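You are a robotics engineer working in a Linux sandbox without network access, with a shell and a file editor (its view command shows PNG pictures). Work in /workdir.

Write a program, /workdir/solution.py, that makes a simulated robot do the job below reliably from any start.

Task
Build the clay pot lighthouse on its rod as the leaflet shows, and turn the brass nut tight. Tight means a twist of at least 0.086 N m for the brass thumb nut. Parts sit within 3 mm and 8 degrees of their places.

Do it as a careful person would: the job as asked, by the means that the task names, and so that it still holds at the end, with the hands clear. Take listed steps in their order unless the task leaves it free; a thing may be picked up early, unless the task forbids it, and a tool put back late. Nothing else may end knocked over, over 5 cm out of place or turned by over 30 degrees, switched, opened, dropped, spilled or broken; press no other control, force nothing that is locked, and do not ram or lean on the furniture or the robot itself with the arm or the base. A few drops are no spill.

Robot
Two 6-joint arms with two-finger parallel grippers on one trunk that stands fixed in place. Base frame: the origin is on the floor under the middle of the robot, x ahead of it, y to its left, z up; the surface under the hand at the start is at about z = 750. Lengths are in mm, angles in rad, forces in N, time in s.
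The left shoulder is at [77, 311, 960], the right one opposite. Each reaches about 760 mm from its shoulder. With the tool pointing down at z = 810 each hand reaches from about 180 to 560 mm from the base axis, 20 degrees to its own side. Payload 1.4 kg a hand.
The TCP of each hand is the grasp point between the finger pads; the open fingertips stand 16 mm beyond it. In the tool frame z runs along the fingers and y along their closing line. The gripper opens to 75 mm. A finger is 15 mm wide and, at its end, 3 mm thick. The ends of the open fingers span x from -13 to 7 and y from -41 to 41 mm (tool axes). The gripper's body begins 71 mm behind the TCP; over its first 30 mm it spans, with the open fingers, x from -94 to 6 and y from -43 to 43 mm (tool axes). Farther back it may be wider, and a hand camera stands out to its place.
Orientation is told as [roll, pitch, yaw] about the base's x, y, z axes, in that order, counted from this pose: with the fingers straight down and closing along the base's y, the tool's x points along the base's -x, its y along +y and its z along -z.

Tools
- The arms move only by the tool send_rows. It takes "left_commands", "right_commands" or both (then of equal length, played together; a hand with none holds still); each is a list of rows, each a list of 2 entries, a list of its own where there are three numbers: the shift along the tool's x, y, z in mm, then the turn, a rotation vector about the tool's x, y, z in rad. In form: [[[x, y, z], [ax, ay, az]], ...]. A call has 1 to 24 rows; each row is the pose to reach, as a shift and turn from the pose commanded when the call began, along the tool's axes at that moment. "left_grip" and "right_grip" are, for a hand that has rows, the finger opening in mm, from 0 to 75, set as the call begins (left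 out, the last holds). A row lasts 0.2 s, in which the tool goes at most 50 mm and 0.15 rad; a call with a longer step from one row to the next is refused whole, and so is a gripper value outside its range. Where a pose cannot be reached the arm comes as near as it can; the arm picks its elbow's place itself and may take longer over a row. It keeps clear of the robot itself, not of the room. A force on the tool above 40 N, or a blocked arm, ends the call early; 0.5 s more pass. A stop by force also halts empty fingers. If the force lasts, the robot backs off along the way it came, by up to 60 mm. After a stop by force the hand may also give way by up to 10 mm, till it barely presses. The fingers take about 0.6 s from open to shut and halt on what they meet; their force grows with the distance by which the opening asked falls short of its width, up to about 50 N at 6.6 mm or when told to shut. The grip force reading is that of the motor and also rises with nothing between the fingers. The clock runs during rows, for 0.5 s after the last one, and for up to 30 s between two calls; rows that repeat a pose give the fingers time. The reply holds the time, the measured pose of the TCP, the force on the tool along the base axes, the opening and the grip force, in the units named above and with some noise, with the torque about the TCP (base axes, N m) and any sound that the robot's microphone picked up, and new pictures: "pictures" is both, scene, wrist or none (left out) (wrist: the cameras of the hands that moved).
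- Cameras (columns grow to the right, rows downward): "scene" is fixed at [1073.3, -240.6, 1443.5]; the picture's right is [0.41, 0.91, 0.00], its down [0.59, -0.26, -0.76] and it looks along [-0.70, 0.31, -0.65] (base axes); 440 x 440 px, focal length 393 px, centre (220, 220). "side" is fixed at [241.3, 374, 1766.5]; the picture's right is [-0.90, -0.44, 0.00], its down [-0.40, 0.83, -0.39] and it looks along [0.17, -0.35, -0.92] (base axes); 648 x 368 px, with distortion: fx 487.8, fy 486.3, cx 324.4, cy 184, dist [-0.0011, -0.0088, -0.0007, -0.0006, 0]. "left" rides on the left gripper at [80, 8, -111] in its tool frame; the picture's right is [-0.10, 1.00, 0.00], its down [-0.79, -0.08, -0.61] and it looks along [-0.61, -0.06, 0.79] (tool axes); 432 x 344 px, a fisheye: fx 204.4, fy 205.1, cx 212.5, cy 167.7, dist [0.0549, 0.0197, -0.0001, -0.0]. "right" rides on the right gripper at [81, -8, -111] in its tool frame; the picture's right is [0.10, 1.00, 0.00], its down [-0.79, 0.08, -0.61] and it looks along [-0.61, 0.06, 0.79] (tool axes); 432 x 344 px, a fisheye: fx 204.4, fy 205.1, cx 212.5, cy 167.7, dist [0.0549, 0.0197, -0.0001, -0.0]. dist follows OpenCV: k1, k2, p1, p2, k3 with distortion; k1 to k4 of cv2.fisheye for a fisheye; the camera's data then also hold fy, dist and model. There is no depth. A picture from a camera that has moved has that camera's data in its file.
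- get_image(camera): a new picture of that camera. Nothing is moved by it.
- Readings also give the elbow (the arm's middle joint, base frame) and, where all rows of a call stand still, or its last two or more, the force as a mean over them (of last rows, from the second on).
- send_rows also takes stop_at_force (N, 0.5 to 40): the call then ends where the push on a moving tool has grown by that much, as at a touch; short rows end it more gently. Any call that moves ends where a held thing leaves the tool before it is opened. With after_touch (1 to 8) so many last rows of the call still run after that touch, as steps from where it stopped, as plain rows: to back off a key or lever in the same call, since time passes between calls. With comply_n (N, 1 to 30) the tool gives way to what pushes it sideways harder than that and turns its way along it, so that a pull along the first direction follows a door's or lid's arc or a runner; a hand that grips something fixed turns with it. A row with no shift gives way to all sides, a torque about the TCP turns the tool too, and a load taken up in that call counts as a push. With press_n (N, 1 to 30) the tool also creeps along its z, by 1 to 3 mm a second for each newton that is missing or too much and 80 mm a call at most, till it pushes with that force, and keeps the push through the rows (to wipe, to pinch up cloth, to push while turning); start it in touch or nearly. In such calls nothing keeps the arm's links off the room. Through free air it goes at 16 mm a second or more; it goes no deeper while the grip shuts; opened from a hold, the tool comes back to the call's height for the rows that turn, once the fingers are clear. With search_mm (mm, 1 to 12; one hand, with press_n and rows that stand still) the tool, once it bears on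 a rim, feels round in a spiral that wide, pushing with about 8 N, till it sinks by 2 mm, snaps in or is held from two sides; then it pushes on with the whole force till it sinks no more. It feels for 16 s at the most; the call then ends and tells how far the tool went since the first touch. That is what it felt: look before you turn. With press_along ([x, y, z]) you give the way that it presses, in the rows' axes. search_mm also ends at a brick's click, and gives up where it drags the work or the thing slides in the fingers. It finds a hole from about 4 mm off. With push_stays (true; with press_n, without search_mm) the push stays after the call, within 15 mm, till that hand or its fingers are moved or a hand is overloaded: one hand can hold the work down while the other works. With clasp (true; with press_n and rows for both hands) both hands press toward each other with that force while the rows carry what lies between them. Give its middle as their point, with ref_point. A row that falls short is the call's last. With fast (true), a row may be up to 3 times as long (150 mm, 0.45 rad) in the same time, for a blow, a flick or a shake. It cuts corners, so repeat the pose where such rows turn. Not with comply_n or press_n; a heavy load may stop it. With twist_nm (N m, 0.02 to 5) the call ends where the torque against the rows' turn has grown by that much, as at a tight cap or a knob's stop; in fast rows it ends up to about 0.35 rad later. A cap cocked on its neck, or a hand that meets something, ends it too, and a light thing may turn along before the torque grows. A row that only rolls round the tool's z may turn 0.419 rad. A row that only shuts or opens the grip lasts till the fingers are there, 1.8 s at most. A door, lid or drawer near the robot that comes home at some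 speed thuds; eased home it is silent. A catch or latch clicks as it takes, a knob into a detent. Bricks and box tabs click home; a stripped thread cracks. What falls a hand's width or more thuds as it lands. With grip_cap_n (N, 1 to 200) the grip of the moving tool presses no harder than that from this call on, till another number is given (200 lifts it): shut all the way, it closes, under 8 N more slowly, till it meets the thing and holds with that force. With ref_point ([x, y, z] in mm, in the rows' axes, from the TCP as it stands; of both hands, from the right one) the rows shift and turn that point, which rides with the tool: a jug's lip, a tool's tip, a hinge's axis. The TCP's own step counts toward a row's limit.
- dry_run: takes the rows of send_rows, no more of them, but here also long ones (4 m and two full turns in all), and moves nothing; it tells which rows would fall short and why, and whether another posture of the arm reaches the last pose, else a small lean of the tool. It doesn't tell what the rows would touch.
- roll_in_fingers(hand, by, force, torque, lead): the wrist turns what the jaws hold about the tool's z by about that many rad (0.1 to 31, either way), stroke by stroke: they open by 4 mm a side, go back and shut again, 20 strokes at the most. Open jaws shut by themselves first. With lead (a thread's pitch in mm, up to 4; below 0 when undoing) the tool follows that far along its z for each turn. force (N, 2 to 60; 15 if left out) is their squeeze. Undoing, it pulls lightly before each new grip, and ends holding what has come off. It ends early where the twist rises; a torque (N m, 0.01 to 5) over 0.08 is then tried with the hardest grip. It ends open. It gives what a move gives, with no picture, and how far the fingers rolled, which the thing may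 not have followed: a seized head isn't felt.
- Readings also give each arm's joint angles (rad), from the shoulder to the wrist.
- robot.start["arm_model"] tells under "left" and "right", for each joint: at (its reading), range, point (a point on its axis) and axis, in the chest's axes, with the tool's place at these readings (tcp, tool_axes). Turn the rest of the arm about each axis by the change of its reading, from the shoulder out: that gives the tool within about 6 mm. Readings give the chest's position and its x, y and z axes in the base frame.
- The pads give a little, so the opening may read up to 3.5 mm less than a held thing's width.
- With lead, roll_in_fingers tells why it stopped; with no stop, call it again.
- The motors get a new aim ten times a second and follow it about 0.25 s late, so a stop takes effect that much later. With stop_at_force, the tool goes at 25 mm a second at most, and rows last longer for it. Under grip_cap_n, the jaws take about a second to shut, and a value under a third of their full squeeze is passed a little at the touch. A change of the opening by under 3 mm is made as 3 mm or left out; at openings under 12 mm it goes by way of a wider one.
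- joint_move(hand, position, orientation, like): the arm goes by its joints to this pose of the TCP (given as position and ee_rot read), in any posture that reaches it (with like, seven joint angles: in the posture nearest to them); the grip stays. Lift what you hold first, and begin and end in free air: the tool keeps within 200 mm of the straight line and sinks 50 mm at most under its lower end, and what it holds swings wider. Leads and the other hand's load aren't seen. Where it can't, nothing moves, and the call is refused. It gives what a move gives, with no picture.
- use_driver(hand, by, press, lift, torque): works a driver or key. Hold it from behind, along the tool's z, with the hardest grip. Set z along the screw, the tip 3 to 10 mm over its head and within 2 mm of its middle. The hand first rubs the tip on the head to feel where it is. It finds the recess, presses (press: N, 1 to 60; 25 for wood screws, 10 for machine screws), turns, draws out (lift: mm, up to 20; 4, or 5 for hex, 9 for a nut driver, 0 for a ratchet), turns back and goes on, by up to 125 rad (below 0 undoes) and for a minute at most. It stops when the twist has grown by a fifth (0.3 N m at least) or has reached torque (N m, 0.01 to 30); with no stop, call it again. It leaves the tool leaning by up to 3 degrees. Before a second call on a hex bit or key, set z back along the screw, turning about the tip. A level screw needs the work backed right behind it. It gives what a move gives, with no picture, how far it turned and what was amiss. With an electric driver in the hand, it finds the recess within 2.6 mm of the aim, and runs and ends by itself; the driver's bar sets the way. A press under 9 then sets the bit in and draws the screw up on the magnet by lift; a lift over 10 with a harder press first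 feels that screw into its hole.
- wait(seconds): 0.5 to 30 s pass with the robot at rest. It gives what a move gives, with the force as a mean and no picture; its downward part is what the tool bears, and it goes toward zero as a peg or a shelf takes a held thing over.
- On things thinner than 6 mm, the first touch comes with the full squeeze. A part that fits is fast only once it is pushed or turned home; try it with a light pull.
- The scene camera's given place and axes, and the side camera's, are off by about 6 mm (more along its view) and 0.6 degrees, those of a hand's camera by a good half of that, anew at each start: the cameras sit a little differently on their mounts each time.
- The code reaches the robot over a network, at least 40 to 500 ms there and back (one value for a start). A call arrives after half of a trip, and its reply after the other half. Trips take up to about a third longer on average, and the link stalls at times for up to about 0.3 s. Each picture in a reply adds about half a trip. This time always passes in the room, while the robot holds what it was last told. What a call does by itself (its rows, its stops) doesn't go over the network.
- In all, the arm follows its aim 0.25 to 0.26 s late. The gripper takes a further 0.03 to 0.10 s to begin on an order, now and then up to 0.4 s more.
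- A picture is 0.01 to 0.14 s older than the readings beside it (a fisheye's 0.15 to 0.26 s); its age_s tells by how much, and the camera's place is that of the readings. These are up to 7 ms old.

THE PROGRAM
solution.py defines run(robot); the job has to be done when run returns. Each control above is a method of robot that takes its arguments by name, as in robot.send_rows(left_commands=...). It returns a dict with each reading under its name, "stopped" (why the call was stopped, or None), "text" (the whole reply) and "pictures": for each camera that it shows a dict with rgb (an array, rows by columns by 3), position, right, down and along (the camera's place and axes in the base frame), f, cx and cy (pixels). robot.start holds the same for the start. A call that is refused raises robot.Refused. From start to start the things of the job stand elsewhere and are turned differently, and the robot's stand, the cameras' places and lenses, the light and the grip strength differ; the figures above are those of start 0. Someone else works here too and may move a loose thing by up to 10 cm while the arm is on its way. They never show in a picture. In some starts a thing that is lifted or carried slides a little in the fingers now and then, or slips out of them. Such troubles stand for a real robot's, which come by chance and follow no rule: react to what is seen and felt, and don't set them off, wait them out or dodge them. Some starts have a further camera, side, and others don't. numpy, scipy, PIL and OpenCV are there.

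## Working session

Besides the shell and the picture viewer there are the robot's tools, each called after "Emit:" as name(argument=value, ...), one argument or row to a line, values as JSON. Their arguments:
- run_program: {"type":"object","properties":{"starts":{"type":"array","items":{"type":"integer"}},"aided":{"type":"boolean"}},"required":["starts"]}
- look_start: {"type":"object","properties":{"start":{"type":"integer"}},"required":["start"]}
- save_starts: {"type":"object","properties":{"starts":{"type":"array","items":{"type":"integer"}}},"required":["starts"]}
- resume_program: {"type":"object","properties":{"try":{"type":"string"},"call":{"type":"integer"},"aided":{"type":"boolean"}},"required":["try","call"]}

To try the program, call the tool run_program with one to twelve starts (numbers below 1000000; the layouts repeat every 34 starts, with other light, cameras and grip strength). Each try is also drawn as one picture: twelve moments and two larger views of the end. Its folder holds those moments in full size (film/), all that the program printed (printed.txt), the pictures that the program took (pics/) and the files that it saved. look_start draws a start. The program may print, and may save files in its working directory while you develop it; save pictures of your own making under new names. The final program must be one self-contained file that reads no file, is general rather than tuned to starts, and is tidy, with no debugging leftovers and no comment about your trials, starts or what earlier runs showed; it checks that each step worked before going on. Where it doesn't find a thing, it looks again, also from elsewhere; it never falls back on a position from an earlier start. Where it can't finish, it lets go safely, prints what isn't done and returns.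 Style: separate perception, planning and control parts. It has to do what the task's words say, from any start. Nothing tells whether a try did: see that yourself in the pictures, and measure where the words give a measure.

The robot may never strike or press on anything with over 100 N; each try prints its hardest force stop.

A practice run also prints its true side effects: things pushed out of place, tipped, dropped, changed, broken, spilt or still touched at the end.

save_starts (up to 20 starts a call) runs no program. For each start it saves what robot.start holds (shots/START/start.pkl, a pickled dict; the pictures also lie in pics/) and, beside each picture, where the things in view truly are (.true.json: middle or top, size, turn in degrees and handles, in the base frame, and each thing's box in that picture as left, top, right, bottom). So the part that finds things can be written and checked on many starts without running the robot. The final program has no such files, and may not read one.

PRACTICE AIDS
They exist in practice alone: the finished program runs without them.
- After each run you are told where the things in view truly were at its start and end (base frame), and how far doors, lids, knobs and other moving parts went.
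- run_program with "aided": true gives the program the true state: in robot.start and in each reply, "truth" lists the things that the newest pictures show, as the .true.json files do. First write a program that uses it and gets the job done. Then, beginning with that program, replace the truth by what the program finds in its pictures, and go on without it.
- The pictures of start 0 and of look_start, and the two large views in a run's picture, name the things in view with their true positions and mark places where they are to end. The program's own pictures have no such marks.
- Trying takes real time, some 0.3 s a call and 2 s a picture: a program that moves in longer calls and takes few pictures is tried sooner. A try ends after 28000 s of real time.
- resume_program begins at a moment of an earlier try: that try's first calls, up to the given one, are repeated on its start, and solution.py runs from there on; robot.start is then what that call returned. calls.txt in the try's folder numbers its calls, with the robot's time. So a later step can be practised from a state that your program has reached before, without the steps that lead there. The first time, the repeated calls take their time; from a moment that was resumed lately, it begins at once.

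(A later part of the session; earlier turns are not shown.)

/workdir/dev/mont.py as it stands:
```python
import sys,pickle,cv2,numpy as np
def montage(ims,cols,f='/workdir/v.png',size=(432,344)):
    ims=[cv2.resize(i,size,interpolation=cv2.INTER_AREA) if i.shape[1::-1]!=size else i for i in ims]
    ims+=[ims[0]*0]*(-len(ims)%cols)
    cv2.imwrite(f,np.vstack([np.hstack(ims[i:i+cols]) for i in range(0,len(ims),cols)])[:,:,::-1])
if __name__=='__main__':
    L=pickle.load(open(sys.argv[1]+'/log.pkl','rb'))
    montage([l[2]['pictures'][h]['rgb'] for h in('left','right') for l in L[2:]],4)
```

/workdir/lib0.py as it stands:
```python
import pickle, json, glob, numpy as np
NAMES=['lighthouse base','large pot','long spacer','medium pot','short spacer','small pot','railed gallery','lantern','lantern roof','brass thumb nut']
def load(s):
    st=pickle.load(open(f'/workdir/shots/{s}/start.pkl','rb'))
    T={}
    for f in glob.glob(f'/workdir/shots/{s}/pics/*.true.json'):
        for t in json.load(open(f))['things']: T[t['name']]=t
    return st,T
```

```bash
cd /workdir && cat src/7_arms.py; sed -n 1,330p src/8_build.py
```

```text
# =============================================================================
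# Control
# =============================================================================

class Trouble(Exception):
    """A step did not work out."""


class Arms:
    """Moves the arms by rows and passes their readings on to the world."""

    def __init__(self, robot, world):
        self.robot, self.world, self.reply = robot, world, robot.start
        self.aim = dict(world.reading)

    def _note(self, reply):
        self.reply = reply
        for hand in HANDS:
            self.world.set_reading(hand, read_pose(reply, hand))
            self.world.opening[hand] = reply[hand + "_gripper_width"]

    def send(self, hand, aims, opening=None, squeeze=None):
        """Play poses, given as the motors read them, one to a row."""
        options = {key: value for key, value in ((hand + "_grip", opening), ("grip_cap_n", squeeze)) if value is not None}
        for first in range(0, len(aims), 24):
            chunk = aims[first:first + 24]
            rows = [to_vector(inverse(self.aim[hand]) @ aim).reshape(2, 3).tolist() for aim in chunk]
            try:
                self._note(self.robot.send_rows(**{hand + "_commands": rows}, **options))
            except self.robot.Refused as refusal:
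                raise Trouble(f"a move was refused: {refusal}") from refusal
            self.aim[hand], options = chunk[-1], {}
            if self.reply["stopped"]:
                self.aim = dict(self.world.reading)
                raise Trouble(f"the {hand} arm stopped: {self.reply['stopped']}")
            if "out of reach" in self.reply["text"]:
                LOG("short", [l for l in self.reply["text"].split("\n") if "reach" in l])
                self.aim[hand] = self.world.reading[hand]
                if length(difference(chunk[-1], self.aim[hand])[:3]) > 12:
                    raise Trouble(f"the {hand} arm fell short")

    def grip(self, hand, opening, squeeze=None):
        """Set the fingers; a part that shifts as they close may stop the call, which does no harm."""
        for _ in range(2):
            try:
                return self.send(hand, [self.aim[hand]], opening, squeeze)
            except Trouble:
                if "left the tool" not in str(self.reply["stopped"]):
                    raise

    def glide(self, hand, waypoints, pace=38.0, opening=None, squeeze=None, wait=False):
        """Follow joint waypoints at so many mm a row, leading each joint by its friction."""
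        start = self.world.joints(hand)
        corners = np.vstack([start, waypoints])
        if np.isnan(corners).any():
            raise Trouble(f"a pose is out of the {hand} arm's reach")
        way = np.vstack([np.linspace(a, b, 24, endpoint=False) for a, b in zip(corners, corners[1:])] + [corners[-1]])
        tools = link_frames(SHOULDER[hand], way)[-1]
        turns = Rotation.from_matrix(tools[1:, :3, :3] @ np.swapaxes(tools[:-1, :3, :3], 1, 2)).magnitude()
        clock = np.cumsum(np.r_[0, np.maximum(length(np.diff(tools[:, :3, 3], axis=0)) / pace, turns / 0.122) + 1e-9])
        strides = np.minimum(0.4 * np.arange(np.ceil(clock[-1] + 0.8), 0, -1), 1)
        times = np.cumsum(strides) / strides.sum() * clock[-1]
        joints = np.stack([np.interp(times, clock, column) for column in way.T], 1)
        lead = np.nan_to_num(joints_for(SHOULDER[hand], self.aim[hand]) - start)
        aims = [self.aim[hand]] * wait
        for before, now in zip(np.vstack([start, joints]), joints):
            lead = np.clip(lead + now - before, -FRICTION_LAG, FRICTION_LAG)
            aims += self._steps(aims[-1] if aims else self.aim[hand], link_frames(SHOULDER[hand], now + lead)[-1])
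        self.send(hand, aims, opening, squeeze)

    @staticmethod
    def _steps(last, aim):
        """As many rows as it takes to get from one aim to the next."""
        step = difference(aim, last)
        count = int(max(length(step[:3]) / 49, length(step[3:]) / 0.148)) + 1
        return [nudged(last, step * (k + 1) / count) for k in range(count)]

    def joints_at(self, hand, tools):
        """The joints for true tool poses near the present one, where its wobble still holds."""
        world = self.world
        here, wobble = world.pose(hand), world.state[world.slots[hand + " wobble"]]
        return world.solve(hand, np.array([
            nudged(tool, -wobble * np.exp(-travel(difference(tool, here)) / WOBBLE_RANGE)) for tool in tools]))

    def line(self, hand, *tools, **options):
        """Move straight from pose to pose."""
        poses = [self.world.pose(hand)]
        for tool in tools:
            last, step = poses[-1], difference(tool, poses[-1])
            count = int(travel(step) / 20) + 1
            poses += [nudged(last, step * (k + 1) / count) for k in range(count)]
        self.glide(hand, self.joints_at(hand, poses[1:]), **options)

    def settle(self, hand, error, across, along):
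        """Shift the aim till the error, a function that gives mm, is small across and along the vertical."""
        for _ in range(6):
            miss = error()
            if length(miss[:2]) <= across and abs(miss[2]) <= along:
                break
            self.send(hand, [shift(*0.7 * np.clip(miss, -8, 8)) @ self.aim[hand]])

    def pressing(self, hand, tool, force):
        """The aim at which the soft joints hold the tool at its pose while it presses straight down."""
        joints = self.joints_at(hand, [tool])[0]
        if np.isnan(joints).any():
            raise Trouble(f"a pose is out of the {hand} arm's reach")
        torques = -force * jacobian(link_frames(SHOULDER[hand], joints))[2] / 1000
        return link_frames(SHOULDER[hand], joints + torques / STIFFNESS)[-1]

    def press_through(self, hand, tools, forces):
        aims = [self.aim[hand]]
        for tool, force in zip(tools, forces):
            aims += self._steps(aims[-1], self.pressing(hand, tool, force))
        self.send(hand, aims[1:])


GENTLE_SQUEEZE, FULL_SQUEEZE = 15, 200
EMPTY = 12.0       # fingers that have closed this far hold no part
HIGH_FLOOR, LOW_FLOOR = BOARD_TOP + ROD_TOP + 12, BOARD_TOP + 65


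class Pilot:
    """Takes the arms from place to place by clear ways."""

    def __init__(self, arms, planner):
        self.arms, self.planner, self.world = arms, planner, arms.world

    def space(self, hand, floor=None, ignore=()):
        opening = self.world.opening[hand] if self.world.parts_on(hand) else FULL_OPENING
        return Space(self.world, hand, opening, ignore, self.world.joints(OTHER[hand]), floor)

    def _go(self, hand, tools, floor, opening=None):
        space = self.space(hand, floor)
        for goal in self.world.solve(hand, np.reshape(tools[:5], (-1, 4, 4))):
            if joint_room(goal) > 0 and space.clearance(goal) > 0:
                way = space.route(self.world.joints(hand), goal)
                if way is not None:
                    self.arms.glide(hand, way[1:], opening=opening)
                    return True
        return False

    def travel(self, hand, tools, floor=None, opening=None):
        """Go to the first of these poses to which there is a clear way, if need be after the other arm has left."""
        if not self._go(hand, tools, floor, opening):
            self.rest(OTHER[hand], np.array(tools[:1]), floor)
            if not self._go(hand, tools, floor, opening):
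                raise Trouble(f"there is no clear way for the {hand} arm")

    def rest(self, hand, busy=None, floor=None):
        self._go(hand, self.planner.rest_poses(hand, busy), floor)

    def make_room(self, hand, busy):
        """Send the other arm away if it stands near where this one is going to work."""
        other = OTHER[hand]
        space = Space(self.world, other, FULL_OPENING, SHAPES, self.world.solve(hand, busy))
        if space.clearance(self.world.joints(other)) < 12:
            self.rest(other, busy)

    def post_observer(self, hand, busy):
        """Bring the other hand's camera to where it sees the rod from the side."""
        other = OTHER[hand]
        posts, here = self.planner.observe_from(other, busy), self.world.pose(other)
        there = any(travel(difference(post, here)) < 30 for post in posts[:4])
        if not there and not self._go(other, posts, None, FULL_OPENING):
            self.make_room(hand, busy)


class Scout:
    """Gets the pictures that perception needs."""

    def __init__(self, robot, eyes, pilot):
        self.robot, self.eyes, self.pilot, self.world = robot, eyes, pilot, eyes.world
        self.fixed_cameras = [camera for camera in robot.start["pictures"] if camera not in HANDS]
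        self.overview = []       # the views of the last look round, while nothing has changed

    def picture(self, camera):
        return self.robot.get_image(camera=camera)["pictures"][camera]

    def look(self, *cameras, first=()):
        """Take pictures in; gives their views and, for each, the bodies seen."""
        views = [self.eyes.view(camera, self.picture(camera)) for camera in cameras]
        seen = []
        for view in views:
            self.eyes.revisit(view)
            seen.append(self.eyes.track(view, first))
        return views, seen

    def _look_round(self, targets, floor):
        """Pictures of the places given for each free hand, with the readings of their time."""
        shots = []
        for hand in [hand for hand in targets if not self.world.parts_on(hand)]:
            for target, roll in zip(targets[hand], itertools.cycle((0, 22, -22))):
                tools = self.pilot.planner.look_at(hand, target, floor, roll * DEG)
                with suppress(Trouble):
                    if len(tools):
                        self.pilot.travel(hand, tools, floor, FULL_OPENING)
                        shots.append((hand, self.picture(hand), dict(self.world.reading)))
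            self.pilot.rest(hand, floor=floor)
        return shots + [(camera, self.picture(camera), dict(self.world.reading)) for camera in self.fixed_cameras]

    def _views(self, shots):
        views = []
        for camera, picture, readings in shots:
            for hand in HANDS:
                self.world.set_reading(hand, readings[hand])
            views.append(self.eyes.view(camera, picture))
        return views

    def survey(self):
        """Find the board, learn the errors of arms and cameras, and find all parts."""
        eyes, world = self.eyes, self.world
        for hand in HANDS:
            raised = shift(*world.pose(hand)[:2, 3], HIGH_FLOOR + 70) @ attitude(0, 20 * DEG)
            self.pilot.arms.line(hand, raised, opening=FULL_OPENING)
        views = [eyes.view(camera, self.picture(camera)) for camera in self.fixed_cameras]
        if not eyes.find_board(views):
            views += [eyes.view(hand, self.picture(hand)) for hand in HANDS]
            if not eyes.find_board(views):
                raise Trouble("the board is not to be seen")
        eyes.calibrate(views)
        shots = self._look_round(self.pilot.planner.survey_targets(1.0), HIGH_FLOOR)
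        for hand in HANDS:
            pictures = [picture for camera, picture, _ in shots if camera == hand]
            if not pictures:
                raise Trouble(f"the {hand} hand cannot look at the board")
            eyes.fit_fingers(hand, [self.robot.start["pictures"][hand]] + pictures)
        views = self._views(shots)
        for hand in HANDS:
            eyes.learn_arm([view for view in views if view.hand == hand])
        self.overview = self._views(shots)
        eyes.calibrate(self.overview)
        eyes.search([BASE], self.overview)
        if BASE not in world.shape:
            self.find(BASE)
        eyes.calibrate(self.overview)
        eyes.search(eyes.astray(), self.overview)
        eyes.calibrate(self.overview)

    def _search(self, name, views, least):
        names = [name] if name == BASE else list(dict.fromkeys([name] + self.eyes.astray()))
        found = self.eyes.search(names, views, least)
        LOG("found", {name: self.world.pose(name)[:3, 2:].T.round(1).tolist() for name in found})
        return name in found

    def find(self, name, near=None):
        """Look for a body from ever more places, and at first round where it was."""
        self.overview = []
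        if self._search(name, self.look(*self.fixed_cameras, *HANDS)[0], SURE_MERIT):
            return
        planner, floor = self.pilot.planner, HIGH_FLOOR if name == BASE else LOW_FLOOR
        rounds = [] if near is None else [({hand: [near] for hand in HANDS}, SURE_MERIT)]
        rounds += [(planner.survey_targets(1.0), (SURE_MERIT + LEAST_MERIT) / 2), (planner.survey_targets(1.5), LEAST_MERIT)]
        for targets, least in rounds:
            self.overview = self._views(self._look_round(targets, floor))
            self.eyes.calibrate(self.overview)
            if self._search(name, self.overview, least):
                return
        raise Trouble(f"the {name} is not to be found")

    def check_base(self, seen):
        """Whether the base is still in its place, given the bodies just seen; if not, it is looked for."""
        if any(BASE in names for names in seen) or any(BASE in names for names in self.look(*self.fixed_cameras, first=[BASE])[1]):
            return True
        self.find(BASE, near=self.world.pose(BASE)[:3, 3])
        return False


class Picker:
    """Takes parts from the board and leaves them there."""

    def __init__(self, scout):
        self.scout, self.eyes, self.world, self.pilot = scout, scout.eyes, scout.world, scout.pilot
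        self.arms, self.planner = self.pilot.arms, self.pilot.planner

    def choose(self, part):
        """A grasp of the part or, where there is none, of a neighbour that is in the way."""
        grasp = self.planner.fetch(part) or self.planner.make_way(part)
        if grasp is None:
            last = self.world.middle(part)
            self.eyes.lose(part.name)
            self.scout.find(part.name, near=last)
            raise Trouble(f"no hand can take the {part.name} where it is")
        LOG(f"grasp {grasp.part.name} {grasp.hand} lean {np.degrees(np.arccos(-grasp.hold[2, 2])):.0f} cost {grasp.cost:.1f} open {grasp.opening:.0f} relay {grasp.set_down is not None} at {grasp.tool[:3, 3].round()} z {grasp.tool[:3, 2].round(1)}")
        return grasp

    def pick(self, part):
        """Lift the part or its neighbour; gives the grasp, or None if things were not as planned."""
        grasp = self.choose(part)
        try:
            if not self._approach(grasp):
                return None
            self._take(grasp)
        except Trouble:
            self.planner.failed.append(grasp)
            raise
        self.planner.failed.clear()
        return grasp

    def _approach(self, grasp):
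        """Bring the hand over the part and see whether it stands as planned."""
        world, part, hand, hover = self.world, grasp.part, grasp.hand, hover_over(grasp.tool)
        self.pilot.make_room(hand, np.array([grasp.tool, hover]))
        self.pilot.travel(hand, [hover, shift(z=35) @ hover], opening=grasp.opening)
        views, _ = self.scout.look("scene", hand, first=[part.name])
        if not self.eyes.confirm(part.name, views[1], views[:1] + self.scout.overview):
            last = world.middle(part)
            world.forget(part.name)
            self.scout.find(part.name, near=last)
            return False
        if self.eyes.astray() and self.eyes.search(self.eyes.astray(), views, SURE_MERIT):
            return False
        change = difference(grasp.on(world.pose(part.name)).tool, grasp.tool)
        return length(change[:3]) < 9 and length(change[3:]) < 9 * DEG

    def _close_round(self, grasp):
        """Come down round the part and close gently; gives its pose in the hand."""
        world, arms, name, hand = self.world, self.arms, grasp.part.name, grasp.hand

        def error():
            return difference(grasp.on(world.pose(name)).tool, world.pose(hand))[:3]

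        arms.line(hand, shift(z=3) @ grasp.on(world.pose(name)).tool, pace=16)
        (view,), (seen,) = self.scout.look(hand, first=[name])
        if self.eyes.misses[name]:
            world.loosen(name, spread((5, 5, 0), 0))
            self.eyes.fit_body(view, name)
        LOG("at grasp", error().round(1), name in seen)
        if length(error()) > 12:
            raise Trouble(f"the {name} is not between the fingers")
        arms.settle(hand, error, 1.2, 1.2)
        held = inverse(world.pose(hand)) @ grasp.on(world.pose(name)).pose
        arms.grip(hand, 0, GENTLE_SQUEEZE)
        LOG("width", world.opening[hand], "error", error().round(1))
        if abs(world.opening[hand] - grasp.width) > 3.5 + 0.08 * grasp.width:
            raise Trouble(f"the fingers did not close on the {name} as they should")
        return squared_up(grasp.part, held)

    def _take(self, grasp):
        world, arms, part, hand = self.world, self.arms, grasp.part, grasp.hand
        try:
            held = self._close_round(grasp)
        except Trouble:
            world.loosen(part.name, spread((6, 6, 0), 0))
            self.eyes.tumbled.add(part.name)
            self.scout.overview = []
            arms.line(hand, hover_over(world.pose(hand)), pace=20, opening=grasp.opening, wait=True)
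            raise
        arms.grip(hand, 0, FULL_SQUEEZE)
        world.put(part.name, world.pose(hand) @ held, spread((1.2, 0.6, 1.2), (1.5, 2, 1.5)), hand)
        self._lift(hand, part, LIFT)
        self.check_hold(hand, part)

    def _is_at_rod(self, part):
        return length(self.world.middle(part)[:2] - self.world.pose(BASE)[:2, 3]) < 30

    def _lift(self, hand, part, rise):
        """Raise a held part so far, and off the rod if it is on it."""
        if self._is_at_rod(part):
            rise = BOARD_TOP + rod_heights(part)[0] - self.world.pose(part.name)[2, 3]
        if rise > 3:
            self.arms.line(hand, shift(z=rise) @ self.world.pose(hand), pace=16)

    def check_hold(self, hand, part):
        if self.world.opening[hand] < EMPTY:
            raise Trouble(f"the {part.name} has slipped out of the fingers")

    def see_held(self, hand, part, cameras):
        """Measure how the part sits in the fingers, where it may have slid; gives the bodies seen."""
        self.check_hold(hand, part)
        self.world.loosen(part.name, spread((1.5, 0.3, 1.5), (1, 3, 1)))
        views, seen = self.scout.look(*cameras, first=[part.name])
        if part.name in seen[0]:
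            return seen
        for wider in (1, 2):
            self.world.loosen(part.name, wider * spread((4, 0.7, 4), (2, 8, 2)))
            if self.eyes.fit_body(views[0], part.name):
                LOG("slid in the fingers")
                return self.scout.look(*cameras, first=[part.name])[1]
        raise Trouble(f"the {part.name} is not to be seen in the fingers")

    def set_down(self, grasp):
        """Leave the held part on the board as planned."""
        world, arms, part, hand = self.world, self.arms, grasp.part, grasp.hand
        tool = grasp.set_down @ grasp.hold
        self.pilot.make_room(hand, np.array([tool, hover_over(tool)]))
        self.pilot.travel(hand, [shift(z=LIFT) @ tool, shift(z=LIFT + 30) @ tool])
        with suppress(Trouble):
            self.see_held(hand, part, [hand])
        self.check_hold(hand, part)
        tool, left = self.planner.landing(part, grasp.set_down, hand)
        LOG("set down", part.name, left[:3, 2:].T.round(1), difference(tool, grasp.set_down @ grasp.hold).round(2))
        arms.line(hand, shift(z=2) @ tool, pace=14)
        arms.settle(hand, lambda: tool[:3, 3] - world.pose(hand)[:3, 3], 3, 1)
        left = shift(*(world.pose(hand)[:2, 3] - tool[:2, 3])) @ left
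        arms.grip(hand, grasp.opening)
        world.put(part.name, left, spread((4, 4, 0.4), (3, 3, 8) if left[2, 2] < 0.9 else 0.2))
        self.eyes.tumbled.add(part.name)
        self.scout.overview = []
        arms.line(hand, hover_over(world.pose(hand)), pace=20)

    def empty_hands(self):
        """Put down what a hand still holds after a failed step, or look for it if it has fallen."""
        world, arms = self.world, self.arms
        for hand, part in [(hand, part) for hand in HANDS for part in world.parts_on(hand)]:
            arms.grip(hand, 0)
            width = world.opening[hand]
            if width < EMPTY:
                at_rod, below = self._is_at_rod(part), np.r_[world.pose(hand)[:2, 3], BOARD_TOP]
                self.eyes.lose(part.name)
                world.loosen(BASE, spread((4, 4, 0), 0))
                arms.grip(hand, FULL_OPENING)
                arms.line(hand, (backed_off if at_rod else hover_over)(world.pose(hand)), pace=22)
                self.scout.find(part.name, near=below)
                continue
            self._lift(hand, part, BOARD_TOP + LIFT - world.middle(part)[2] + part.shape.extent)
            pose = world.pose(part.name)
            aside = self.planner.put_aside(Grasp(part, hand, pose, inverse(pose) @ world.pose(hand), width, open_width(width), 0))
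            if aside is None:
                raise Trouble(f"there is no place to leave the {part.name}")
            self.set_down(aside)


class Stacker:
    """Puts held parts on the rod."""

    def __init__(self, picker):
        self.picker, self.scout, self.world, self.pilot = picker, picker.scout, picker.world, picker.pilot
        self.arms, self.planner = picker.arms, picker.planner

    def bore_error(self, part, height):
        """The shift that brings the part's hole onto the rod's axis, with its foot at this height."""
        bore = place(self.world.pose(part.name), np.array([0, 0, part.bore]))[0]
        return np.r_[self.world.pose(BASE)[:2, 3], BOARD_TOP + height + part.bore] - bore

    def move_to(self, hand, part, height, pace):
        """Raise or lower the held part till its foot is at this height."""
        self.arms.line(hand, shift(z=self.bore_error(part, height)[2]) @ self.world.pose(hand), pace=pace)

    def bring_over_rod(self, hand, part):
        """Carry the part over the rod and see both from two sides; gives the hand's heading there."""
        world, planner = self.world, self.planner
        for _ in range(5):
            hold = planner.hold_of(hand, part)
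            spin, short, cost = planner.mount_spin(hand, part, hold)
```

```bash
cd /workdir && sed -n 330,640p src/8_build.py; cat dev/tail.py; cat dev/lib.py
```

```text
            spin, short, cost = planner.mount_spin(hand, part, hold)
            if not np.isfinite(cost):
                raise Trouble(f"the {part.name} cannot go on the rod as it is held")
            busy = planner.mount_poses(part, spin, hold, short)
            self.pilot.make_room(hand, busy)
            self.pilot.travel(hand, busy[:1])
            self.pilot.post_observer(hand, busy)
            world.loosen(BASE, spread((1, 1, 0), 0))
            seen = self.picker.see_held(hand, part, (hand, OTHER[hand]))
            LOG("over rod", self.bore_error(part, rod_heights(part)[0]).round(1), "hold", to_vector(planner.hold_of(hand, part) @ inverse(hold)).round(2), [sorted(n[:5] for n in names) for names in seen])
            if self.scout.check_base(seen):
                poses = planner.mount_poses(part, spin, planner.hold_of(hand, part), short)
                in_reach = joint_room(world.solve(hand, poses[1:])).min() > 0.02
                if in_reach and travel(difference(poses[0], world.pose(hand))) < 60:
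                    return spin
        raise Trouble(f"the {part.name} does not come to stand over the rod")

    def align(self, hand, part, spin, offset=np.zeros(3)):
        """Hold the part's hole just over the rod's tip."""
        entry = rod_heights(part)[1]

        def error():
            return self.bore_error(part, entry) + offset

        tool = self.planner.on_rod(entry + 1, spin, self.planner.hold_of(hand, part))
        self.arms.line(hand, shift(*offset) @ tool, pace=14)
        for _ in range(4):
            self.arms.settle(hand, error, 0.6, 2.0)
            seen = self.picker.see_held(hand, part, (hand, OTHER[hand]))
            LOG("align", error().round(1), "sd", np.sqrt(np.diag(self.world.doubt(part.name, BASE)))[:3].round(2), [[n in names for n in (part.name, BASE)] for names in seen], "tilt", np.degrees(self.world.pose(part.name)[:2, 2]).round(1))
            if not self.scout.check_base(seen):
                raise Trouble("the base has moved")
            if length(error()[:2]) < 1.6:
                break
        self.arms.settle(hand, error, 0.5, 2.5)

    def thread(self, hand, part, spin):
        """Lower the part till the rod is through its hole."""
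        entry = rod_heights(part)[1]
        for back, aside in ((0.3, 0), (0, 0), (2, 0), (-2, 0), (0, 2), (0, -2)):
            self.align(hand, part, spin, turn(Z, spin)[:3, :3] @ (-back, aside, 0))
            self.move_to(hand, part, entry - 17, pace=5)
            self.picker.check_hold(hand, part)
            self.world.loosen(BASE, spread((1.5, 1.5, 0), 0))
            LOG("past", self.bore_error(part, entry - 5)[2].round(1), self.arms.reply[hand + "_force"])
            if self.bore_error(part, entry - 5)[2] > 3:
                # The part may have given way in the fingers, so the pictures have to agree.
                self.picker.see_held(hand, part, (hand, OTHER[hand]))
                miss = self.bore_error(part, entry - 5)
                LOG("seen past", miss.round(1))
                if miss[2] > 4 and length(miss[:2]) < 4.5:
                    return
            self.move_to(hand, part, entry + 3, pace=8)
        raise Trouble(f"the rod does not find the hole of the {part.name}")

    def let_go(self, hand, part, height):
        """Open the fingers; the part is to come to rest on the rod with its foot at this height."""
        world = self.world
        self.arms.grip(hand, open_width(part.width))
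        world.put(part.name, world.pose(BASE) @ shift(z=height), spread((1.2, 1.2, 3), (2, 2, 0)), BASE)
        world.loosen(BASE, spread((4, 4, 0), 0))

    def lower(self, hand, part, spin):
        """Slide the threaded part down as far as the hand clears the rod, and leave it there."""
        world, arms = self.world, self.arms
        height, tool = self.planner.lowest_on_rod(hand, part, spin)
        with suppress(Trouble):      # wherever the hand is stopped, the rod guides the part home
            if tool[2, 3] < world.pose(hand)[2, 3]:
                arms.line(hand, tool, pace=12)
            LOG("lowered", self.bore_error(part, part.seat).round(1), "short", height - part.seat, arms.reply[hand + "_force"])
            arms.settle(hand, lambda: (0, 0, 1) * np.minimum(self.bore_error(part, height - 0.5), 0), 1, 1.5)
        self.let_go(hand, part, part.seat)
        arms.line(hand, backed_off(world.pose(hand)), pace=22)

    def check_seat(self, hand, part, height):
        """See that the part is on the rod with its foot no higher than this."""
        world = self.world
        for wider in (0, 25):
            world.loosen(part.name, spread((0, 0, wider), 0))
            seen = self.scout.look(hand, OTHER[hand], first=[BASE, part.name])[1]
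            if any(part.name in names for names in seen):
                pose = inverse(world.pose(BASE)) @ world.pose(part.name)
                LOG("seat", (pose[:3, 3] - (0, 0, part.seat)).round(1), np.degrees(pose[:2, 2]).round(1), [[n in names for n in (part.name, BASE)] for names in seen], "base", world.pose(BASE)[:2, 3].round(1))
                if world.pose(part.name)[2, 3] < BOARD_TOP + height + 7:
                    return
                self.scout.eyes.tumbled.add(part.name)
                world.put(part.name, world.pose(part.name), spread(2, 3))
                raise Trouble(f"the {part.name} has not slid down to its place")
        self.scout.eyes.lose(part.name)
        raise Trouble(f"the {part.name} is not to be seen on the rod")

    def mount(self, hand, part):
        spin = self.bring_over_rod(hand, part)
        self.thread(hand, part, spin)
        self.lower(hand, part, spin)
        self.check_seat(hand, part, part.seat)


PITCH, NUT_RESTS = 1.0, ROD_TOP - 2      # the thread's lead, and the height at which the nut meets it
TIGHT_TWIST = 0.086                      # N m
TWIST_PER_LAG = 0.17 / DEG               # N m for each rad by which the soft wrist trails its aim
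HOLD_DOWN = 14.0                         # N on the nut, so that the tower does not spin along


class NutTurner:
    """Starts the nut on the rod and turns it down, stroke by stroke, till it is tight."""

    def __init__(self, stacker):
        self.stacker, self.scout, self.world, self.pilot = stacker, stacker.scout, stacker.world, stacker.pilot
        self.arms, self.planner = stacker.arms, stacker.planner
        self.turned = 0.0

    def orbit(self, height, spins, hold=NUT_HOLD):
        return list(self.planner.on_rod(height, np.asarray(spins), hold))

    @staticmethod
    def spins(first, last, step=6.5 * DEG):
        return np.linspace(first, last, int(abs(last - first) / step) + 2)[1:]

    @property
    def height(self):
        return self.world.pose(NUT.name)[2, 3] - BOARD_TOP

    def mount(self, hand):
        """Set the held nut on the rod and give it a first turn before letting go."""
        world, stacker = self.world, self.stacker
        spin = stacker.bring_over_rod(hand, NUT)
        stacker.align(hand, NUT, spin)
        stacker.move_to(hand, NUT, NUT_RESTS - 1.5, pace=3)
        hold, spins = self.planner.hold_of(hand, NUT), self.spins(spin, spin - 100 * DEG)
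        joints = world.solve(hand, np.array(self.orbit(NUT_RESTS, spins, hold)))
        fit = (joint_room(joints) > 0.12) & (self.pilot.space(hand, ignore=SHAPES).clearance(np.nan_to_num(joints)) > 15)
        spins = np.r_[spin, spins[np.cumprod(fit) > 0]]
        LOG("nut down", stacker.bore_error(NUT, NUT_RESTS).round(1), "first turn", np.degrees(spin - spins[-1]).round())
        self.arms.press_through(hand, self.orbit(NUT_RESTS - 0.7, np.r_[spins, spins[-1]], hold), [3] * len(spins) + [0])
        self.turned = 0.0
        stacker.let_go(hand, NUT, NUT_RESTS)
        self.arms.line(hand, shift(z=14) @ world.pose(hand), pace=10)
        stacker.check_seat(hand, NUT, NUT_RESTS)

    def _take_station(self):
        """Bring a hand over the nut; gives it with the two ends of its stroke."""
        for _ in range(3):
            hand, left, right = self.planner.nut_station()
            LOG("sweep", hand, np.degrees([left, right]).round())
            if left - right < 25 * DEG:
                raise Trouble("no hand can turn the nut")
            busy = np.array(self.orbit(NUT_RESTS, np.linspace(left, right, 7)[[3, 0, 1, 2, 4, 5, 6]]))
            self.pilot.post_observer(hand, busy)
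            self.pilot.travel(hand, self.orbit(NUT_RESTS + 30, [left]), opening=open_width(NUT.width))
            if self.scout.check_base(self.scout.look(OTHER[hand], hand, first=[BASE, NUT.name])[1]):
                return hand, left, right
        raise Trouble("the tower is not to be seen")

    def _swing_back(self, hand, at, left, *then):
        poses = self.orbit(self.height + 9, [at]) + self.orbit(self.height + 13, self.spins(at, left))
        self.arms.line(hand, *poses, *then, pace=9, opening=NUT.width + 20, wait=True)

    def _regrip(self, hand, at, left, squeeze):
        """Swing the open hand back over the nut, come down round it by sight and close."""
        world, arms = self.world, self.arms

        def error():
            return (self.orbit(self.height, [left])[0] - world.pose(hand))[:3, 3]

        self._swing_back(hand, at, left, *self.orbit(self.height + 1, [left]))
        world.loosen(BASE, spread((3, 3, 0), 0))
        world.loosen(NUT.name, spread((0.2, 0.2, 0.3), (0.5, 0.5, 0)))
        seen = self.scout.look(OTHER[hand], hand, first=[BASE, NUT.name])[1]
        LOG("regrip", error().round(1), "nut", (inverse(world.pose(BASE)) @ world.pose(NUT.name))[:3, 3].round(1), [[n in names for n in (NUT.name, BASE)] for names in seen], "base", world.pose(BASE)[:2, 3].round(1))
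        if not any(names & {BASE, NUT.name} for names in seen):
            raise Trouble("the nut is not to be seen between the fingers")
        arms.settle(hand, error, 1.2, 2.0)
        arms.grip(hand, 0, squeeze)
        if abs(world.opening[hand] - NUT.width) > 4.5:
            raise Trouble("the fingers did not close on the nut")

    def _run_down(self, hand, left, right):
        """Spin the nut down its free thread, drawing the tower back where it wanders; gives the hand's last turn."""
        world, at = self.world, left
        home = world.pose(BASE)[:2, 3]
        while self.turned < 2 * np.pi * (NUT_RESTS - NUT.seat) / PITCH:
            self._regrip(hand, at, left, GENTLE_SQUEEZE)
            descent = PITCH * (left - right) / (2 * np.pi)
            drift = np.r_[np.clip(0.5 * (home - world.pose(BASE)[:2, 3]), -3, 3), -descent]
            tools = self.orbit(self.height - 0.3, self.spins(left, right))
            self.arms.line(hand, *(shift(*drift * (k + 1) / len(tools)) @ tool for k, tool in enumerate(tools)))
            world.anchor[NUT.name] = shift(z=-descent) @ world.anchor[NUT.name]
            self.turned, at = self.turned + left - right, right
        return at

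    def _twists(self, hand, left, right, height, push):
        """Turn in four steps while pressing down; yields the twist of each as the motors and the wrist's lag tell it."""
        arms = self.arms
        height -= 0.2 * push        # the hand truly stands lower than it reads under this push
        arms.press_through(hand, self.orbit(height, [left] * 5), np.linspace(0, push, 6)[1:])
        stops = np.linspace(left, right, 5)
        for first, last in zip(stops, stops[1:]):
            spins = self.spins(first, last, 5 * DEG)
            arms.press_through(hand, self.orbit(height, spins), [push] * len(spins))
            lag = difference(self.world.pose(hand), self.orbit(height, [last])[0])[5]
            yield last, np.array([arms.reply[hand + "_moment"][2], TWIST_PER_LAG * lag])

    def _pull_tight(self, hand, at, left, right):
        """Turn on till the twist stays well over what is asked, as its readings are rough."""
        self._swing_back(hand, at, left)
        idle = [twist for _, twist in self._twists(hand, left, right, self.height + 13, 0)]
        LOG("free", np.array(idle).T.round(2).tolist())
        at, proofs = right, 0
        for _ in range(36):
            self._regrip(hand, at, left, FULL_SQUEEZE)
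            before, height, firmest = 0.0, self.height, 0.0
            for (at, twist), offset in zip(self._twists(hand, left, right, height, HOLD_DOWN), idle):
                now = min(twist - offset)
                LOG("twist", (twist - offset).round(2), self.arms.reply[hand + "_force"][2])
                before, firmest = now, max(firmest, min(before, now))
                if firmest > 2.3 * TIGHT_TWIST:
                    proofs += 1
                    break
            self.arms.press_through(hand, self.orbit(height - 0.2 * HOLD_DOWN, [at] * 3), np.linspace(HOLD_DOWN, 0, 4)[1:])
            proofs += firmest > 1.4 * TIGHT_TWIST
            if proofs >= 2:
                return
        raise Trouble("the nut does not come tight")

    def _lift_off(self, hand):
        self.arms.line(hand, shift(z=30) @ self.world.pose(hand), pace=12, opening=open_width(NUT.width), wait=True)

    def tighten(self):
        """Run the nut down its thread, then turn it tight while pressing the tower on the board."""
        hand, left, right = self._take_station()
        middle, half = (left + right) / 2, min((left - right) / 2, 45 * DEG)
        try:
            self._pull_tight(hand, self._run_down(hand, left, right), middle + half, middle - half)
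        except Trouble:
            self._lift_off(hand)
            if self.scout.check_base(self.scout.look(hand, OTHER[hand], first=[BASE])[1]):
                self.stacker.check_seat(hand, NUT, NUT_RESTS)
            raise
        self._lift_off(hand)


class Builder:
    """Carries the job out step by step and tries a failed step again."""

    TRIES = 14

    def __init__(self, robot):
        eyes = Perception(robot.start)
        self.world = eyes.world
        self.pilot = Pilot(Arms(robot, self.world), Planner(self.world))
        self.scout = Scout(robot, eyes, self.pilot)
        self.picker = Picker(self.scout)
        self.stacker = Stacker(self.picker)
        self.turner = NutTurner(self.stacker)

    def step(self):
        """Do the next thing that is due; True once the nut is tight."""
        self.picker.empty_hands()
        part = self.world.due()
        if part is None:
            self.turner.tighten()
            return True
        if part.name not in self.world.shape:
            self.scout.find(part.name)
        elif grasp := self.picker.pick(part):
            if grasp.set_down is not None:
                self.picker.set_down(grasp)
            elif part is NUT:
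                self.turner.mount(grasp.hand)
            else:
                self.stacker.mount(grasp.hand, part)
        return False

    def build(self):
        self.scout.survey()
        tries, reason = Counter(), "the part does not come within reach"
        while tries[self.world.due()] < self.TRIES:
            tries[self.world.due()] += 1
            try:
                if self.step():
                    return
            except Trouble as trouble:
                reason = trouble
                LOG("TROUBLE", trouble)
        raise Trouble(reason)

    def stand_clear(self):
        """Leave whatever is held in a safe place and draw both arms back."""
        if "board" not in self.world.shape:
            return
        with suppress(Trouble):
            self.picker.empty_hands()
        for hand in HANDS:
            with suppress(Trouble):
                self.pilot.rest(hand, floor=None if BASE in self.world.shape else HIGH_FLOOR)


def run(robot):
    builder = Builder(robot)
    try:
        builder.build()
        print("The lighthouse is built and its nut is tight.")
    except Trouble as trouble:
        missing = [part.name for part in PARTS if part not in builder.world.parts_on(BASE)]
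        print(f"Not done: {trouble}. Not on the rod: {', '.join(missing) or 'nothing'}. The nut is not tight.")
    builder.stand_clear()


_run = run
def run(robot):
    import pickle, time, traceback, sys, copy
    global LOG
    log = [('start', {}, robot.start)]; out = open('trace.txt', 'w'); t0 = time.time(); state = {'t': 0}; snaps = []
    class Spy:
        Refused = robot.Refused; start = robot.start
        def __getattr__(s, name):
            def call(**k):
                r = getattr(robot, name)(**k); log.append((name, k, r)); state['t'] = r.get('time', state['t'])
                for p in r.get('pictures', {}).values(): p['call'] = len(log) - 1
                return r
            return call
    def LOG(*a): print('%d/%.0f' % (len(log) - 1, state['t']), *a, file=out, flush=True)
    track = Perception.track
    def spy_track(self, view, *a, **k):
        seen = track(self, view, *a, **k); w = self.world
        snaps.append((view.picture.get('call'), set(seen), copy.deepcopy(dict(slots=w.slots, state=w.state, anchor=w.anchor, parent=w.parent, reading=w.reading, opening=w.opening, names=list(w.shape), tones=self.board_tones))))
        return seen
    Perception.track = spy_track
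    np.set_printoptions(suppress=True, linewidth=200)
    try: _run(Spy())
    except Exception: LOG(traceback.format_exc()); print('CRASH', traceback.format_exc()[-400:])
    finally:
        LOG('real', round(time.time() - t0), 'cpu', round(time.process_time()))
        for _, _, r in log[1:]:
            for p in r.get('pictures', {}).values(): p['rgb'] = cv2.imencode('.png', p['rgb'])[1]
        pickle.dump(log, open('log.pkl', 'wb')); pickle.dump(snaps, open('snaps.pkl', 'wb'))
import sys,glob,pickle,time,os; os.environ['OMP_NUM_THREADS']='1'; os.environ['OPENBLAS_NUM_THREADS']='1'
sys.path.insert(0,'/workdir'); sys.path.insert(0,'/workdir/dev')
src=''.join(open(f).read() for f in sorted(glob.glob('/workdir/src/*.py'))); open('/tmp/sol_%d.py'%os.getpid(),'w').write(src)
exec(compile(src,'/tmp/sol_%d.py'%os.getpid(),'exec'))
from lib0 import load
from mont import montage
np.set_printoptions(precision=2,suppress=True,linewidth=200)
def draw(per,v,names=None,z=1):
    im=cv2.resize(v.picture['rgb'],None,fx=z,fy=z,interpolation=cv2.INTER_CUBIC); w=per.world
    for n,sh in w.shape.items():
        if 'fingers' in n or names and n not in names: continue
        p=w.pose(n); o=v.outline(sh,p,per.blockers(n))
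        if len(o[0]):
            for u in v.project(place(p,o[0])):
                u=((u+.5)*z).astype(int); im[u[1],u[0]]=(255,0,255)
    return im
def survey_log(d):
    L=pickle.load(open(d+'/log.pkl','rb')); st=L[0][2]; per=Perception(st); w=per.world; T={}
    for l in L:
        for t in l[2].get('truth',[]): T[t['name']]=t
    V=[per.view(c,p) for c,p in st['pictures'].items()]; V.sort(key=lambda v:v.hand is not None)
    per.find_board([v for v in V if not v.hand])
    ff=[per.fit_fingers(h,[l[2]['pictures'][h] for l in L if h in l[2].get('pictures',{})]) for h in HANDS]
    for l in L[1:]:
        if 'left_position' in l[2]:
            for h in HANDS: w.set_reading(h,read_pose(l[2],h))
        V+=[per.view(c,p) for c,p in l[2].get('pictures',{}).items()]
    return per,V,T,ff
def truth_pose(t,sh): return shift(*t['centre'][:2],t['foot_top_z'][0])
def report(w,T,names=None):
    t=T['green project board']; b=w.pose('board'); Bt=shift(*t['centre'][:2],759)@turn(Z,(t['yaw']+90)*DEG); out=[]
    if 'lighthouse base' in T and BASE in w.shape: pass
    for n in names or COLOURS:
        t=T.get('lighthouse base' if n==BASE else n)
        if n not in w.shape: out.append(n+' MISSING'); continue
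        if not t: continue
        p=Bt@inverse(b)@w.pose(n); e=place(p,w.shape[n].middle)[0]-t['centre']; tl=np.degrees(np.arccos(np.clip(p[2,2],-1,1)))
        if length(e)>3 or abs(tl-t['tilt'])>3 or t['tilt']: out.append(f"{n} e{e.round()} tilt {tl:.0f}/{t['tilt']}")
    return out
def load_log(d):
    L=pickle.load(open(d+'/log.pkl','rb'))
    for _,_,r in L:
        for p in r.get('pictures',{}).values():
            if p['rgb'].ndim<3: p['rgb']=cv2.imdecode(p['rgb'],cv2.IMREAD_COLOR)
    return L
def snaps(d,keep=lambda call,seen,s:True):
    """yield (call, seen, perception, view) as the run had them"""
    L=load_log(d); per=Perception(L[0][2]); w=per.world; last={}
    for call,seen,s in pickle.load(open(d+'/snaps.pkl','rb')):
        if call: last[call]=(seen,s)
    for call,(seen,s) in sorted(last.items()):
        if not keep(call,seen,s): continue
        w.slots,w.state,w.anchor,w.parent,w.reading,w.opening=[s[k] for k in('slots','state','anchor','parent','reading','opening')]
        w.cov=np.zeros((len(w.state),)*2); per.board_tones=dict(s['tones'])
        w.shape={n:(STAND if n==BASE else BOARD if n=='board' else SHAPES.get(n,OPEN_FINGERS)) for n in s['names']}
        (cam,pic),=L[call][2]['pictures'].items()
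        yield call,seen,per,per.view(cam,pic)
def crops(per,views,name,c=None,R=None,n=8,px=160):
    w=per.world; c=place(w.pose(name),SHAPES[name].middle)[0] if c is None else np.array(c,float); ims=[]; R=R or 2.2*SHAPES[name].extent
    for v in sorted(views,key=lambda v:v.pixel_size(SHAPES[name],shift(*c))):
        per.revisit(v)
        if not v.shows(c[None])[0]: continue
        u=v.project(c[None])[0]; k=px/2/(R/v.pixel_size(SHAPES[name],shift(*c)))
        im=cv2.warpAffine(v.picture['rgb'],np.float32([[k,0,px/2-k*u[0]],[0,k,px/2-k*u[1]]]),(px,px),flags=cv2.INTER_CUBIC)
        if name in w.shape:
            p=w.pose(name); sh=w.shape[name]; pts=sh.outline(place(inverse(p),v.pose[:3,3])[0],R/25)[0]
            for q in ((v.project(place(p,pts))-u)*k+px/2).astype(int):
                if 0<=min(q) and max(q)<px: im[q[1],q[0]]=(255,0,255)
        ims.append(im)
    return np.hstack((ims+[np.zeros((px,px,3),np.uint8)]*n)[:n])
```

```bash
cd /workdir && ls runs | tail -30; cat dev/t_survey.py; cat dev/t_det.py; cat dev/t_plan.py; cat dev/ed.py; cat dev/tr.sh; cat dev/hard.py; df -h /workdir | tail -1
```

```text
014_start10
015_start10
016_start10
017_start10
018_start10
019_start10
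020_start10
021_start13
021_start17
021_start2
021_start6
022_start0
023_start1
023_start10
023_start25
023_start3
024_start1
024_start10
024_start25
024_start3
025_start10
026_start25
027_start1
028_start10
029_start10
030_start10
031_start1
031_start14
031_start17
031_start24
exec(open('/workdir/dev/lib.py').read())
def redo(d,verbose=False):
    """repeat the survey's perception from a log"""
    L=load_log(d); st=L[0][2]; per=Perception(st); w=per.world; shots=[]; fixed=[c for c in st['pictures'] if c not in HANDS]
    for name,k,r in L[1:]:
        if 'left_position' in r and name!='get_image':
            for h in HANDS: w.set_reading(h,read_pose(r,h))
        if name=='get_image':
            shots.append((k['camera'],r['pictures'][k['camera']],dict(w.reading)))
            if len(shots)>2*len(fixed) and k['camera']==fixed[-1]: break
    class R: start=st
    sc=Scout(R,per,None); first=iter(shots)
    def picture(c):
        c,p,rd=next(first)
        for h in HANDS: w.set_reading(h,rd[h])
        return p
    class P:
        class arms: line=lambda *a,**k:None
        planner=Planner(w)
    sc.pilot=P; sc.picture=picture; sc._look_round=lambda *a:list(first); sc.find=lambda *a,**k:None
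    if verbose:
        fb=per.fit_board
        def fit_board(v):
            f=fb(v); b=w.pose('board'); print(v.camera[:5],round(f,2),b[:2,3].round(1),np.degrees(np.arctan2(b[1,0],b[0,0])).round(1),end=' | '); return f
        per.fit_board=fit_board
    sc.survey(); return per,sc
if __name__=='__main__':
    LOG=lambda *a:a[0]=='learn' and print(*a,end=' ')
    for d in sys.argv[1:]:
        per,sc=redo(d); T=load(int(d.split('start')[1])%34)[1]; w=per.world
        print(d,'board',(w.pose('board')[:2,3]-T['green project board']['centre'][:2]).round(1) if 'green project board' in T else '', [round(per.view and v.measure(BOARD,o,w.pose('board'),v.pose,2)[2],1) if len((o:=(per.revisit(v) or v.outline(BOARD,w.pose('board'))))[0])>8 else None for v in sc.overview], report(w,T) if 'green project board' in T else '',flush=True)
exec(open('/workdir/dev/lib.py').read())
DEBUG.append(0)
for d in sys.argv[1:]:
    per,V,T,ff=survey_log(d); w=per.world; t0=time.time()
    for v in V: per.revisit(v); per.fit_board(v)
    per.search([BASE],V); w.cov*=2
    for v in V: per.revisit(v); per.track(v)
    t1=time.time(); per.search([p.name for p in PARTS],V); t2=time.time(); off=DEBUG[-1]
    print(d,round(t1-t0),round(t2-t1),report(w,T))
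    print('  ',' | '.join(n[:7]+' '+' '.join('%.2f'%o[1] for o in off if o[0]==n) for n in list(COLOURS)[1:]))
    w.cov*=2; del DEBUG[1:]
    for v in V: per.revisit(v); per.track(v)
    print('  ',round(time.time()-t2),report(w,T),'found',sum(d[-1] for d in DEBUG[1:]),'missed',[(d[0][:7],d[1][:2]) for d in DEBUG[1:] if not d[-1] and d[2]>.7])
exec(open('/workdir/dev/lib.py').read())
def true_world(s):
    st,T=load(s); per=Perception(st); w=per.world
    t=T.get('green project board')
    if t: w.put('board',shift(*t['centre'][:2],759)@turn(Z,(t['yaw']+90)*DEG),np.zeros(6),shape=BOARD)
    else:
        V=[per.view(c,p) for c,p in st['pictures'].items() if c not in HANDS]; per.find_board(V); [per.fit_board(v) for v in V]
    w.put(BASE,truth_pose(T['lighthouse base'],0),RESTING_SPREAD,shape=STAND)
    for p in PARTS:
        t=T[p.name]; c=np.array(t['centre']); lean=t['tilt']*DEG
        out=per.ground(c)[2]
        if t['tilt']==90 and abs(t['size'][0]-t['size'][1])>=0 and s in (2,19,30): out=np.array([-out[1],out[0],0])
        pose=pose_along(out*np.sin(lean)+[0,0,np.cos(lean)],c)@shift(*-p.shape.middle)
        if not lean: pose=truth_pose(t,0)
        w.put(p.name,pose,RESTING_SPREAD,shape=p.shape)
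    return per
if __name__=='__main__':
  for s in map(int,sys.argv[1:]):
    per=true_world(s); w=per.world; pl=Planner(w); t0=time.time(); line=''
    for p in PARTS:
        for k in range(3):
            g=pl.fetch(p)
            if g is None: line+=' NONE(%s)'%p.name[:9]; break
            line+=' %s%d:%.0f'%(g.hand[0],np.degrees(np.arccos(-g.hold[2,2])).round(),g.cost)
            if g.set_down is None: break
            line+='>'; w.put(p.name,g.set_down,RESTING_SPREAD)
        if g is not None and g.set_down is None:
            sp,sh,_=pl.mount_spin(g.hand,p,g.hold); B=pl.mount_poses(p,sp,g.hold,sh); O=pl.observe_from(OTHER[g.hand],B)
            if not len(O): line+='!obs'
            elif abs(unit(O[0][:2,2])@unit(B[0,:2,1]))<.75: line+='~'
        w.put(p.name,w.pose(BASE)@shift(z=p.seat),RESTING_SPREAD,BASE)
    hold=shift(-3.5,0,14)@attitude(0,42*DEG)
    print(s,line,'nut',[round(-np.degrees(np.diff(pl._nut_sweep(h))[0])) for h in HANDS],'%.0fs'%(time.time()-t0),flush=True)
import glob
def sub(old,new,cnt=1):
    hits=[f for f in sorted(glob.glob('/workdir/src/*.py')) if old in open(f).read()]
    n=sum(open(f).read().count(old) for f in hits)
    assert n==cnt or (cnt==0 and n>0),(n,old)
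    for f in hits:
        s=open(f).read().replace(old,new); open(f,'w').write(s)
def setfn(name,new,cls=None):
    """replace a whole def (method or function) by name"""
    import re
    for f in sorted(glob.glob('/workdir/src/*.py')):
        s=open(f).read(); ind=len(new)-len(new.lstrip(' '))
        ms=[m for m in re.finditer(r'^ {%d}def %s\('%(ind,name),s,re.M)]
        if cls: ms=[m for m in ms if re.findall(r'^class (\w+)',s[:m.start()],re.M)[-1:]==[cls]]
        if not ms: continue
        assert len(ms)==1,name
        a=ms[0].start(); e=re.search(r'\n+(?= {0,%d}[^ \n)])'%ind,s[a+1:])
        b=a+1+e.start() if e else len(s.rstrip('\n'))
        open(f,'w').write(s[:a]+new.rstrip('\n')+s[b:]); return
    raise KeyError(name)
#!/bin/sh
# brief trace
for d in "$@"; do echo "== $d"; grep -v -E " (${SKIP:-fingers|at grasp|over rod|seen past|lowered|regrip|align|past|offers})" $d/trace.txt | sed 's/np.float64(\([-0-9.]*\))/\1/g; s/; the commanded.*//; s/ relay False//; s/\[\[\(True\|False\).*\]\] //; s/  */ /g' | cut -c1-${W:-190}; done


def _build(self):
    """dev: only the awkward parts, threaded and put back"""
    w = self.world; self.scout.survey(); pl = self.pilot.planner
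    LOG('survey', {p.name[:9]: (w.middle(p).round().tolist(), round(np.degrees(np.arccos(w.pose(p.name)[2, 2])))) if p.name in w.shape else None for p in PARTS if p.name not in w.shape or w.pose(p.name)[2, 2] < .995 or w.pose(p.name)[2, 3] < 755})
    for part in PARTS:
        if part.name in w.shape:
            g = pl.direct(part, w.pose(part.name))
            if g and g.cost < 5.5 and w.pose(part.name)[2, 2] > .995 and w.pose(part.name)[2, 3] > 755: continue
        for _ in range(6):
            try:
                self.picker.empty_hands()
                if part.name not in w.shape: self.scout.find(part.name); continue
                g = self.picker.pick(part)
                if not g: continue
                if g.set_down is not None: self.picker.set_down(g); continue
                spin = self.stacker.bring_over_rod(g.hand, part)
                if part is NUT: self.stacker.align(g.hand, part, spin)
                else: self.stacker.thread(g.hand, part, spin)
                LOG('OK', part.name); self.picker.empty_hands(); break
            except Trouble as t: LOG('TROUBLE', t)
Builder.build = _build
/dev/vda        252G  2.6G   79G   4% /
```

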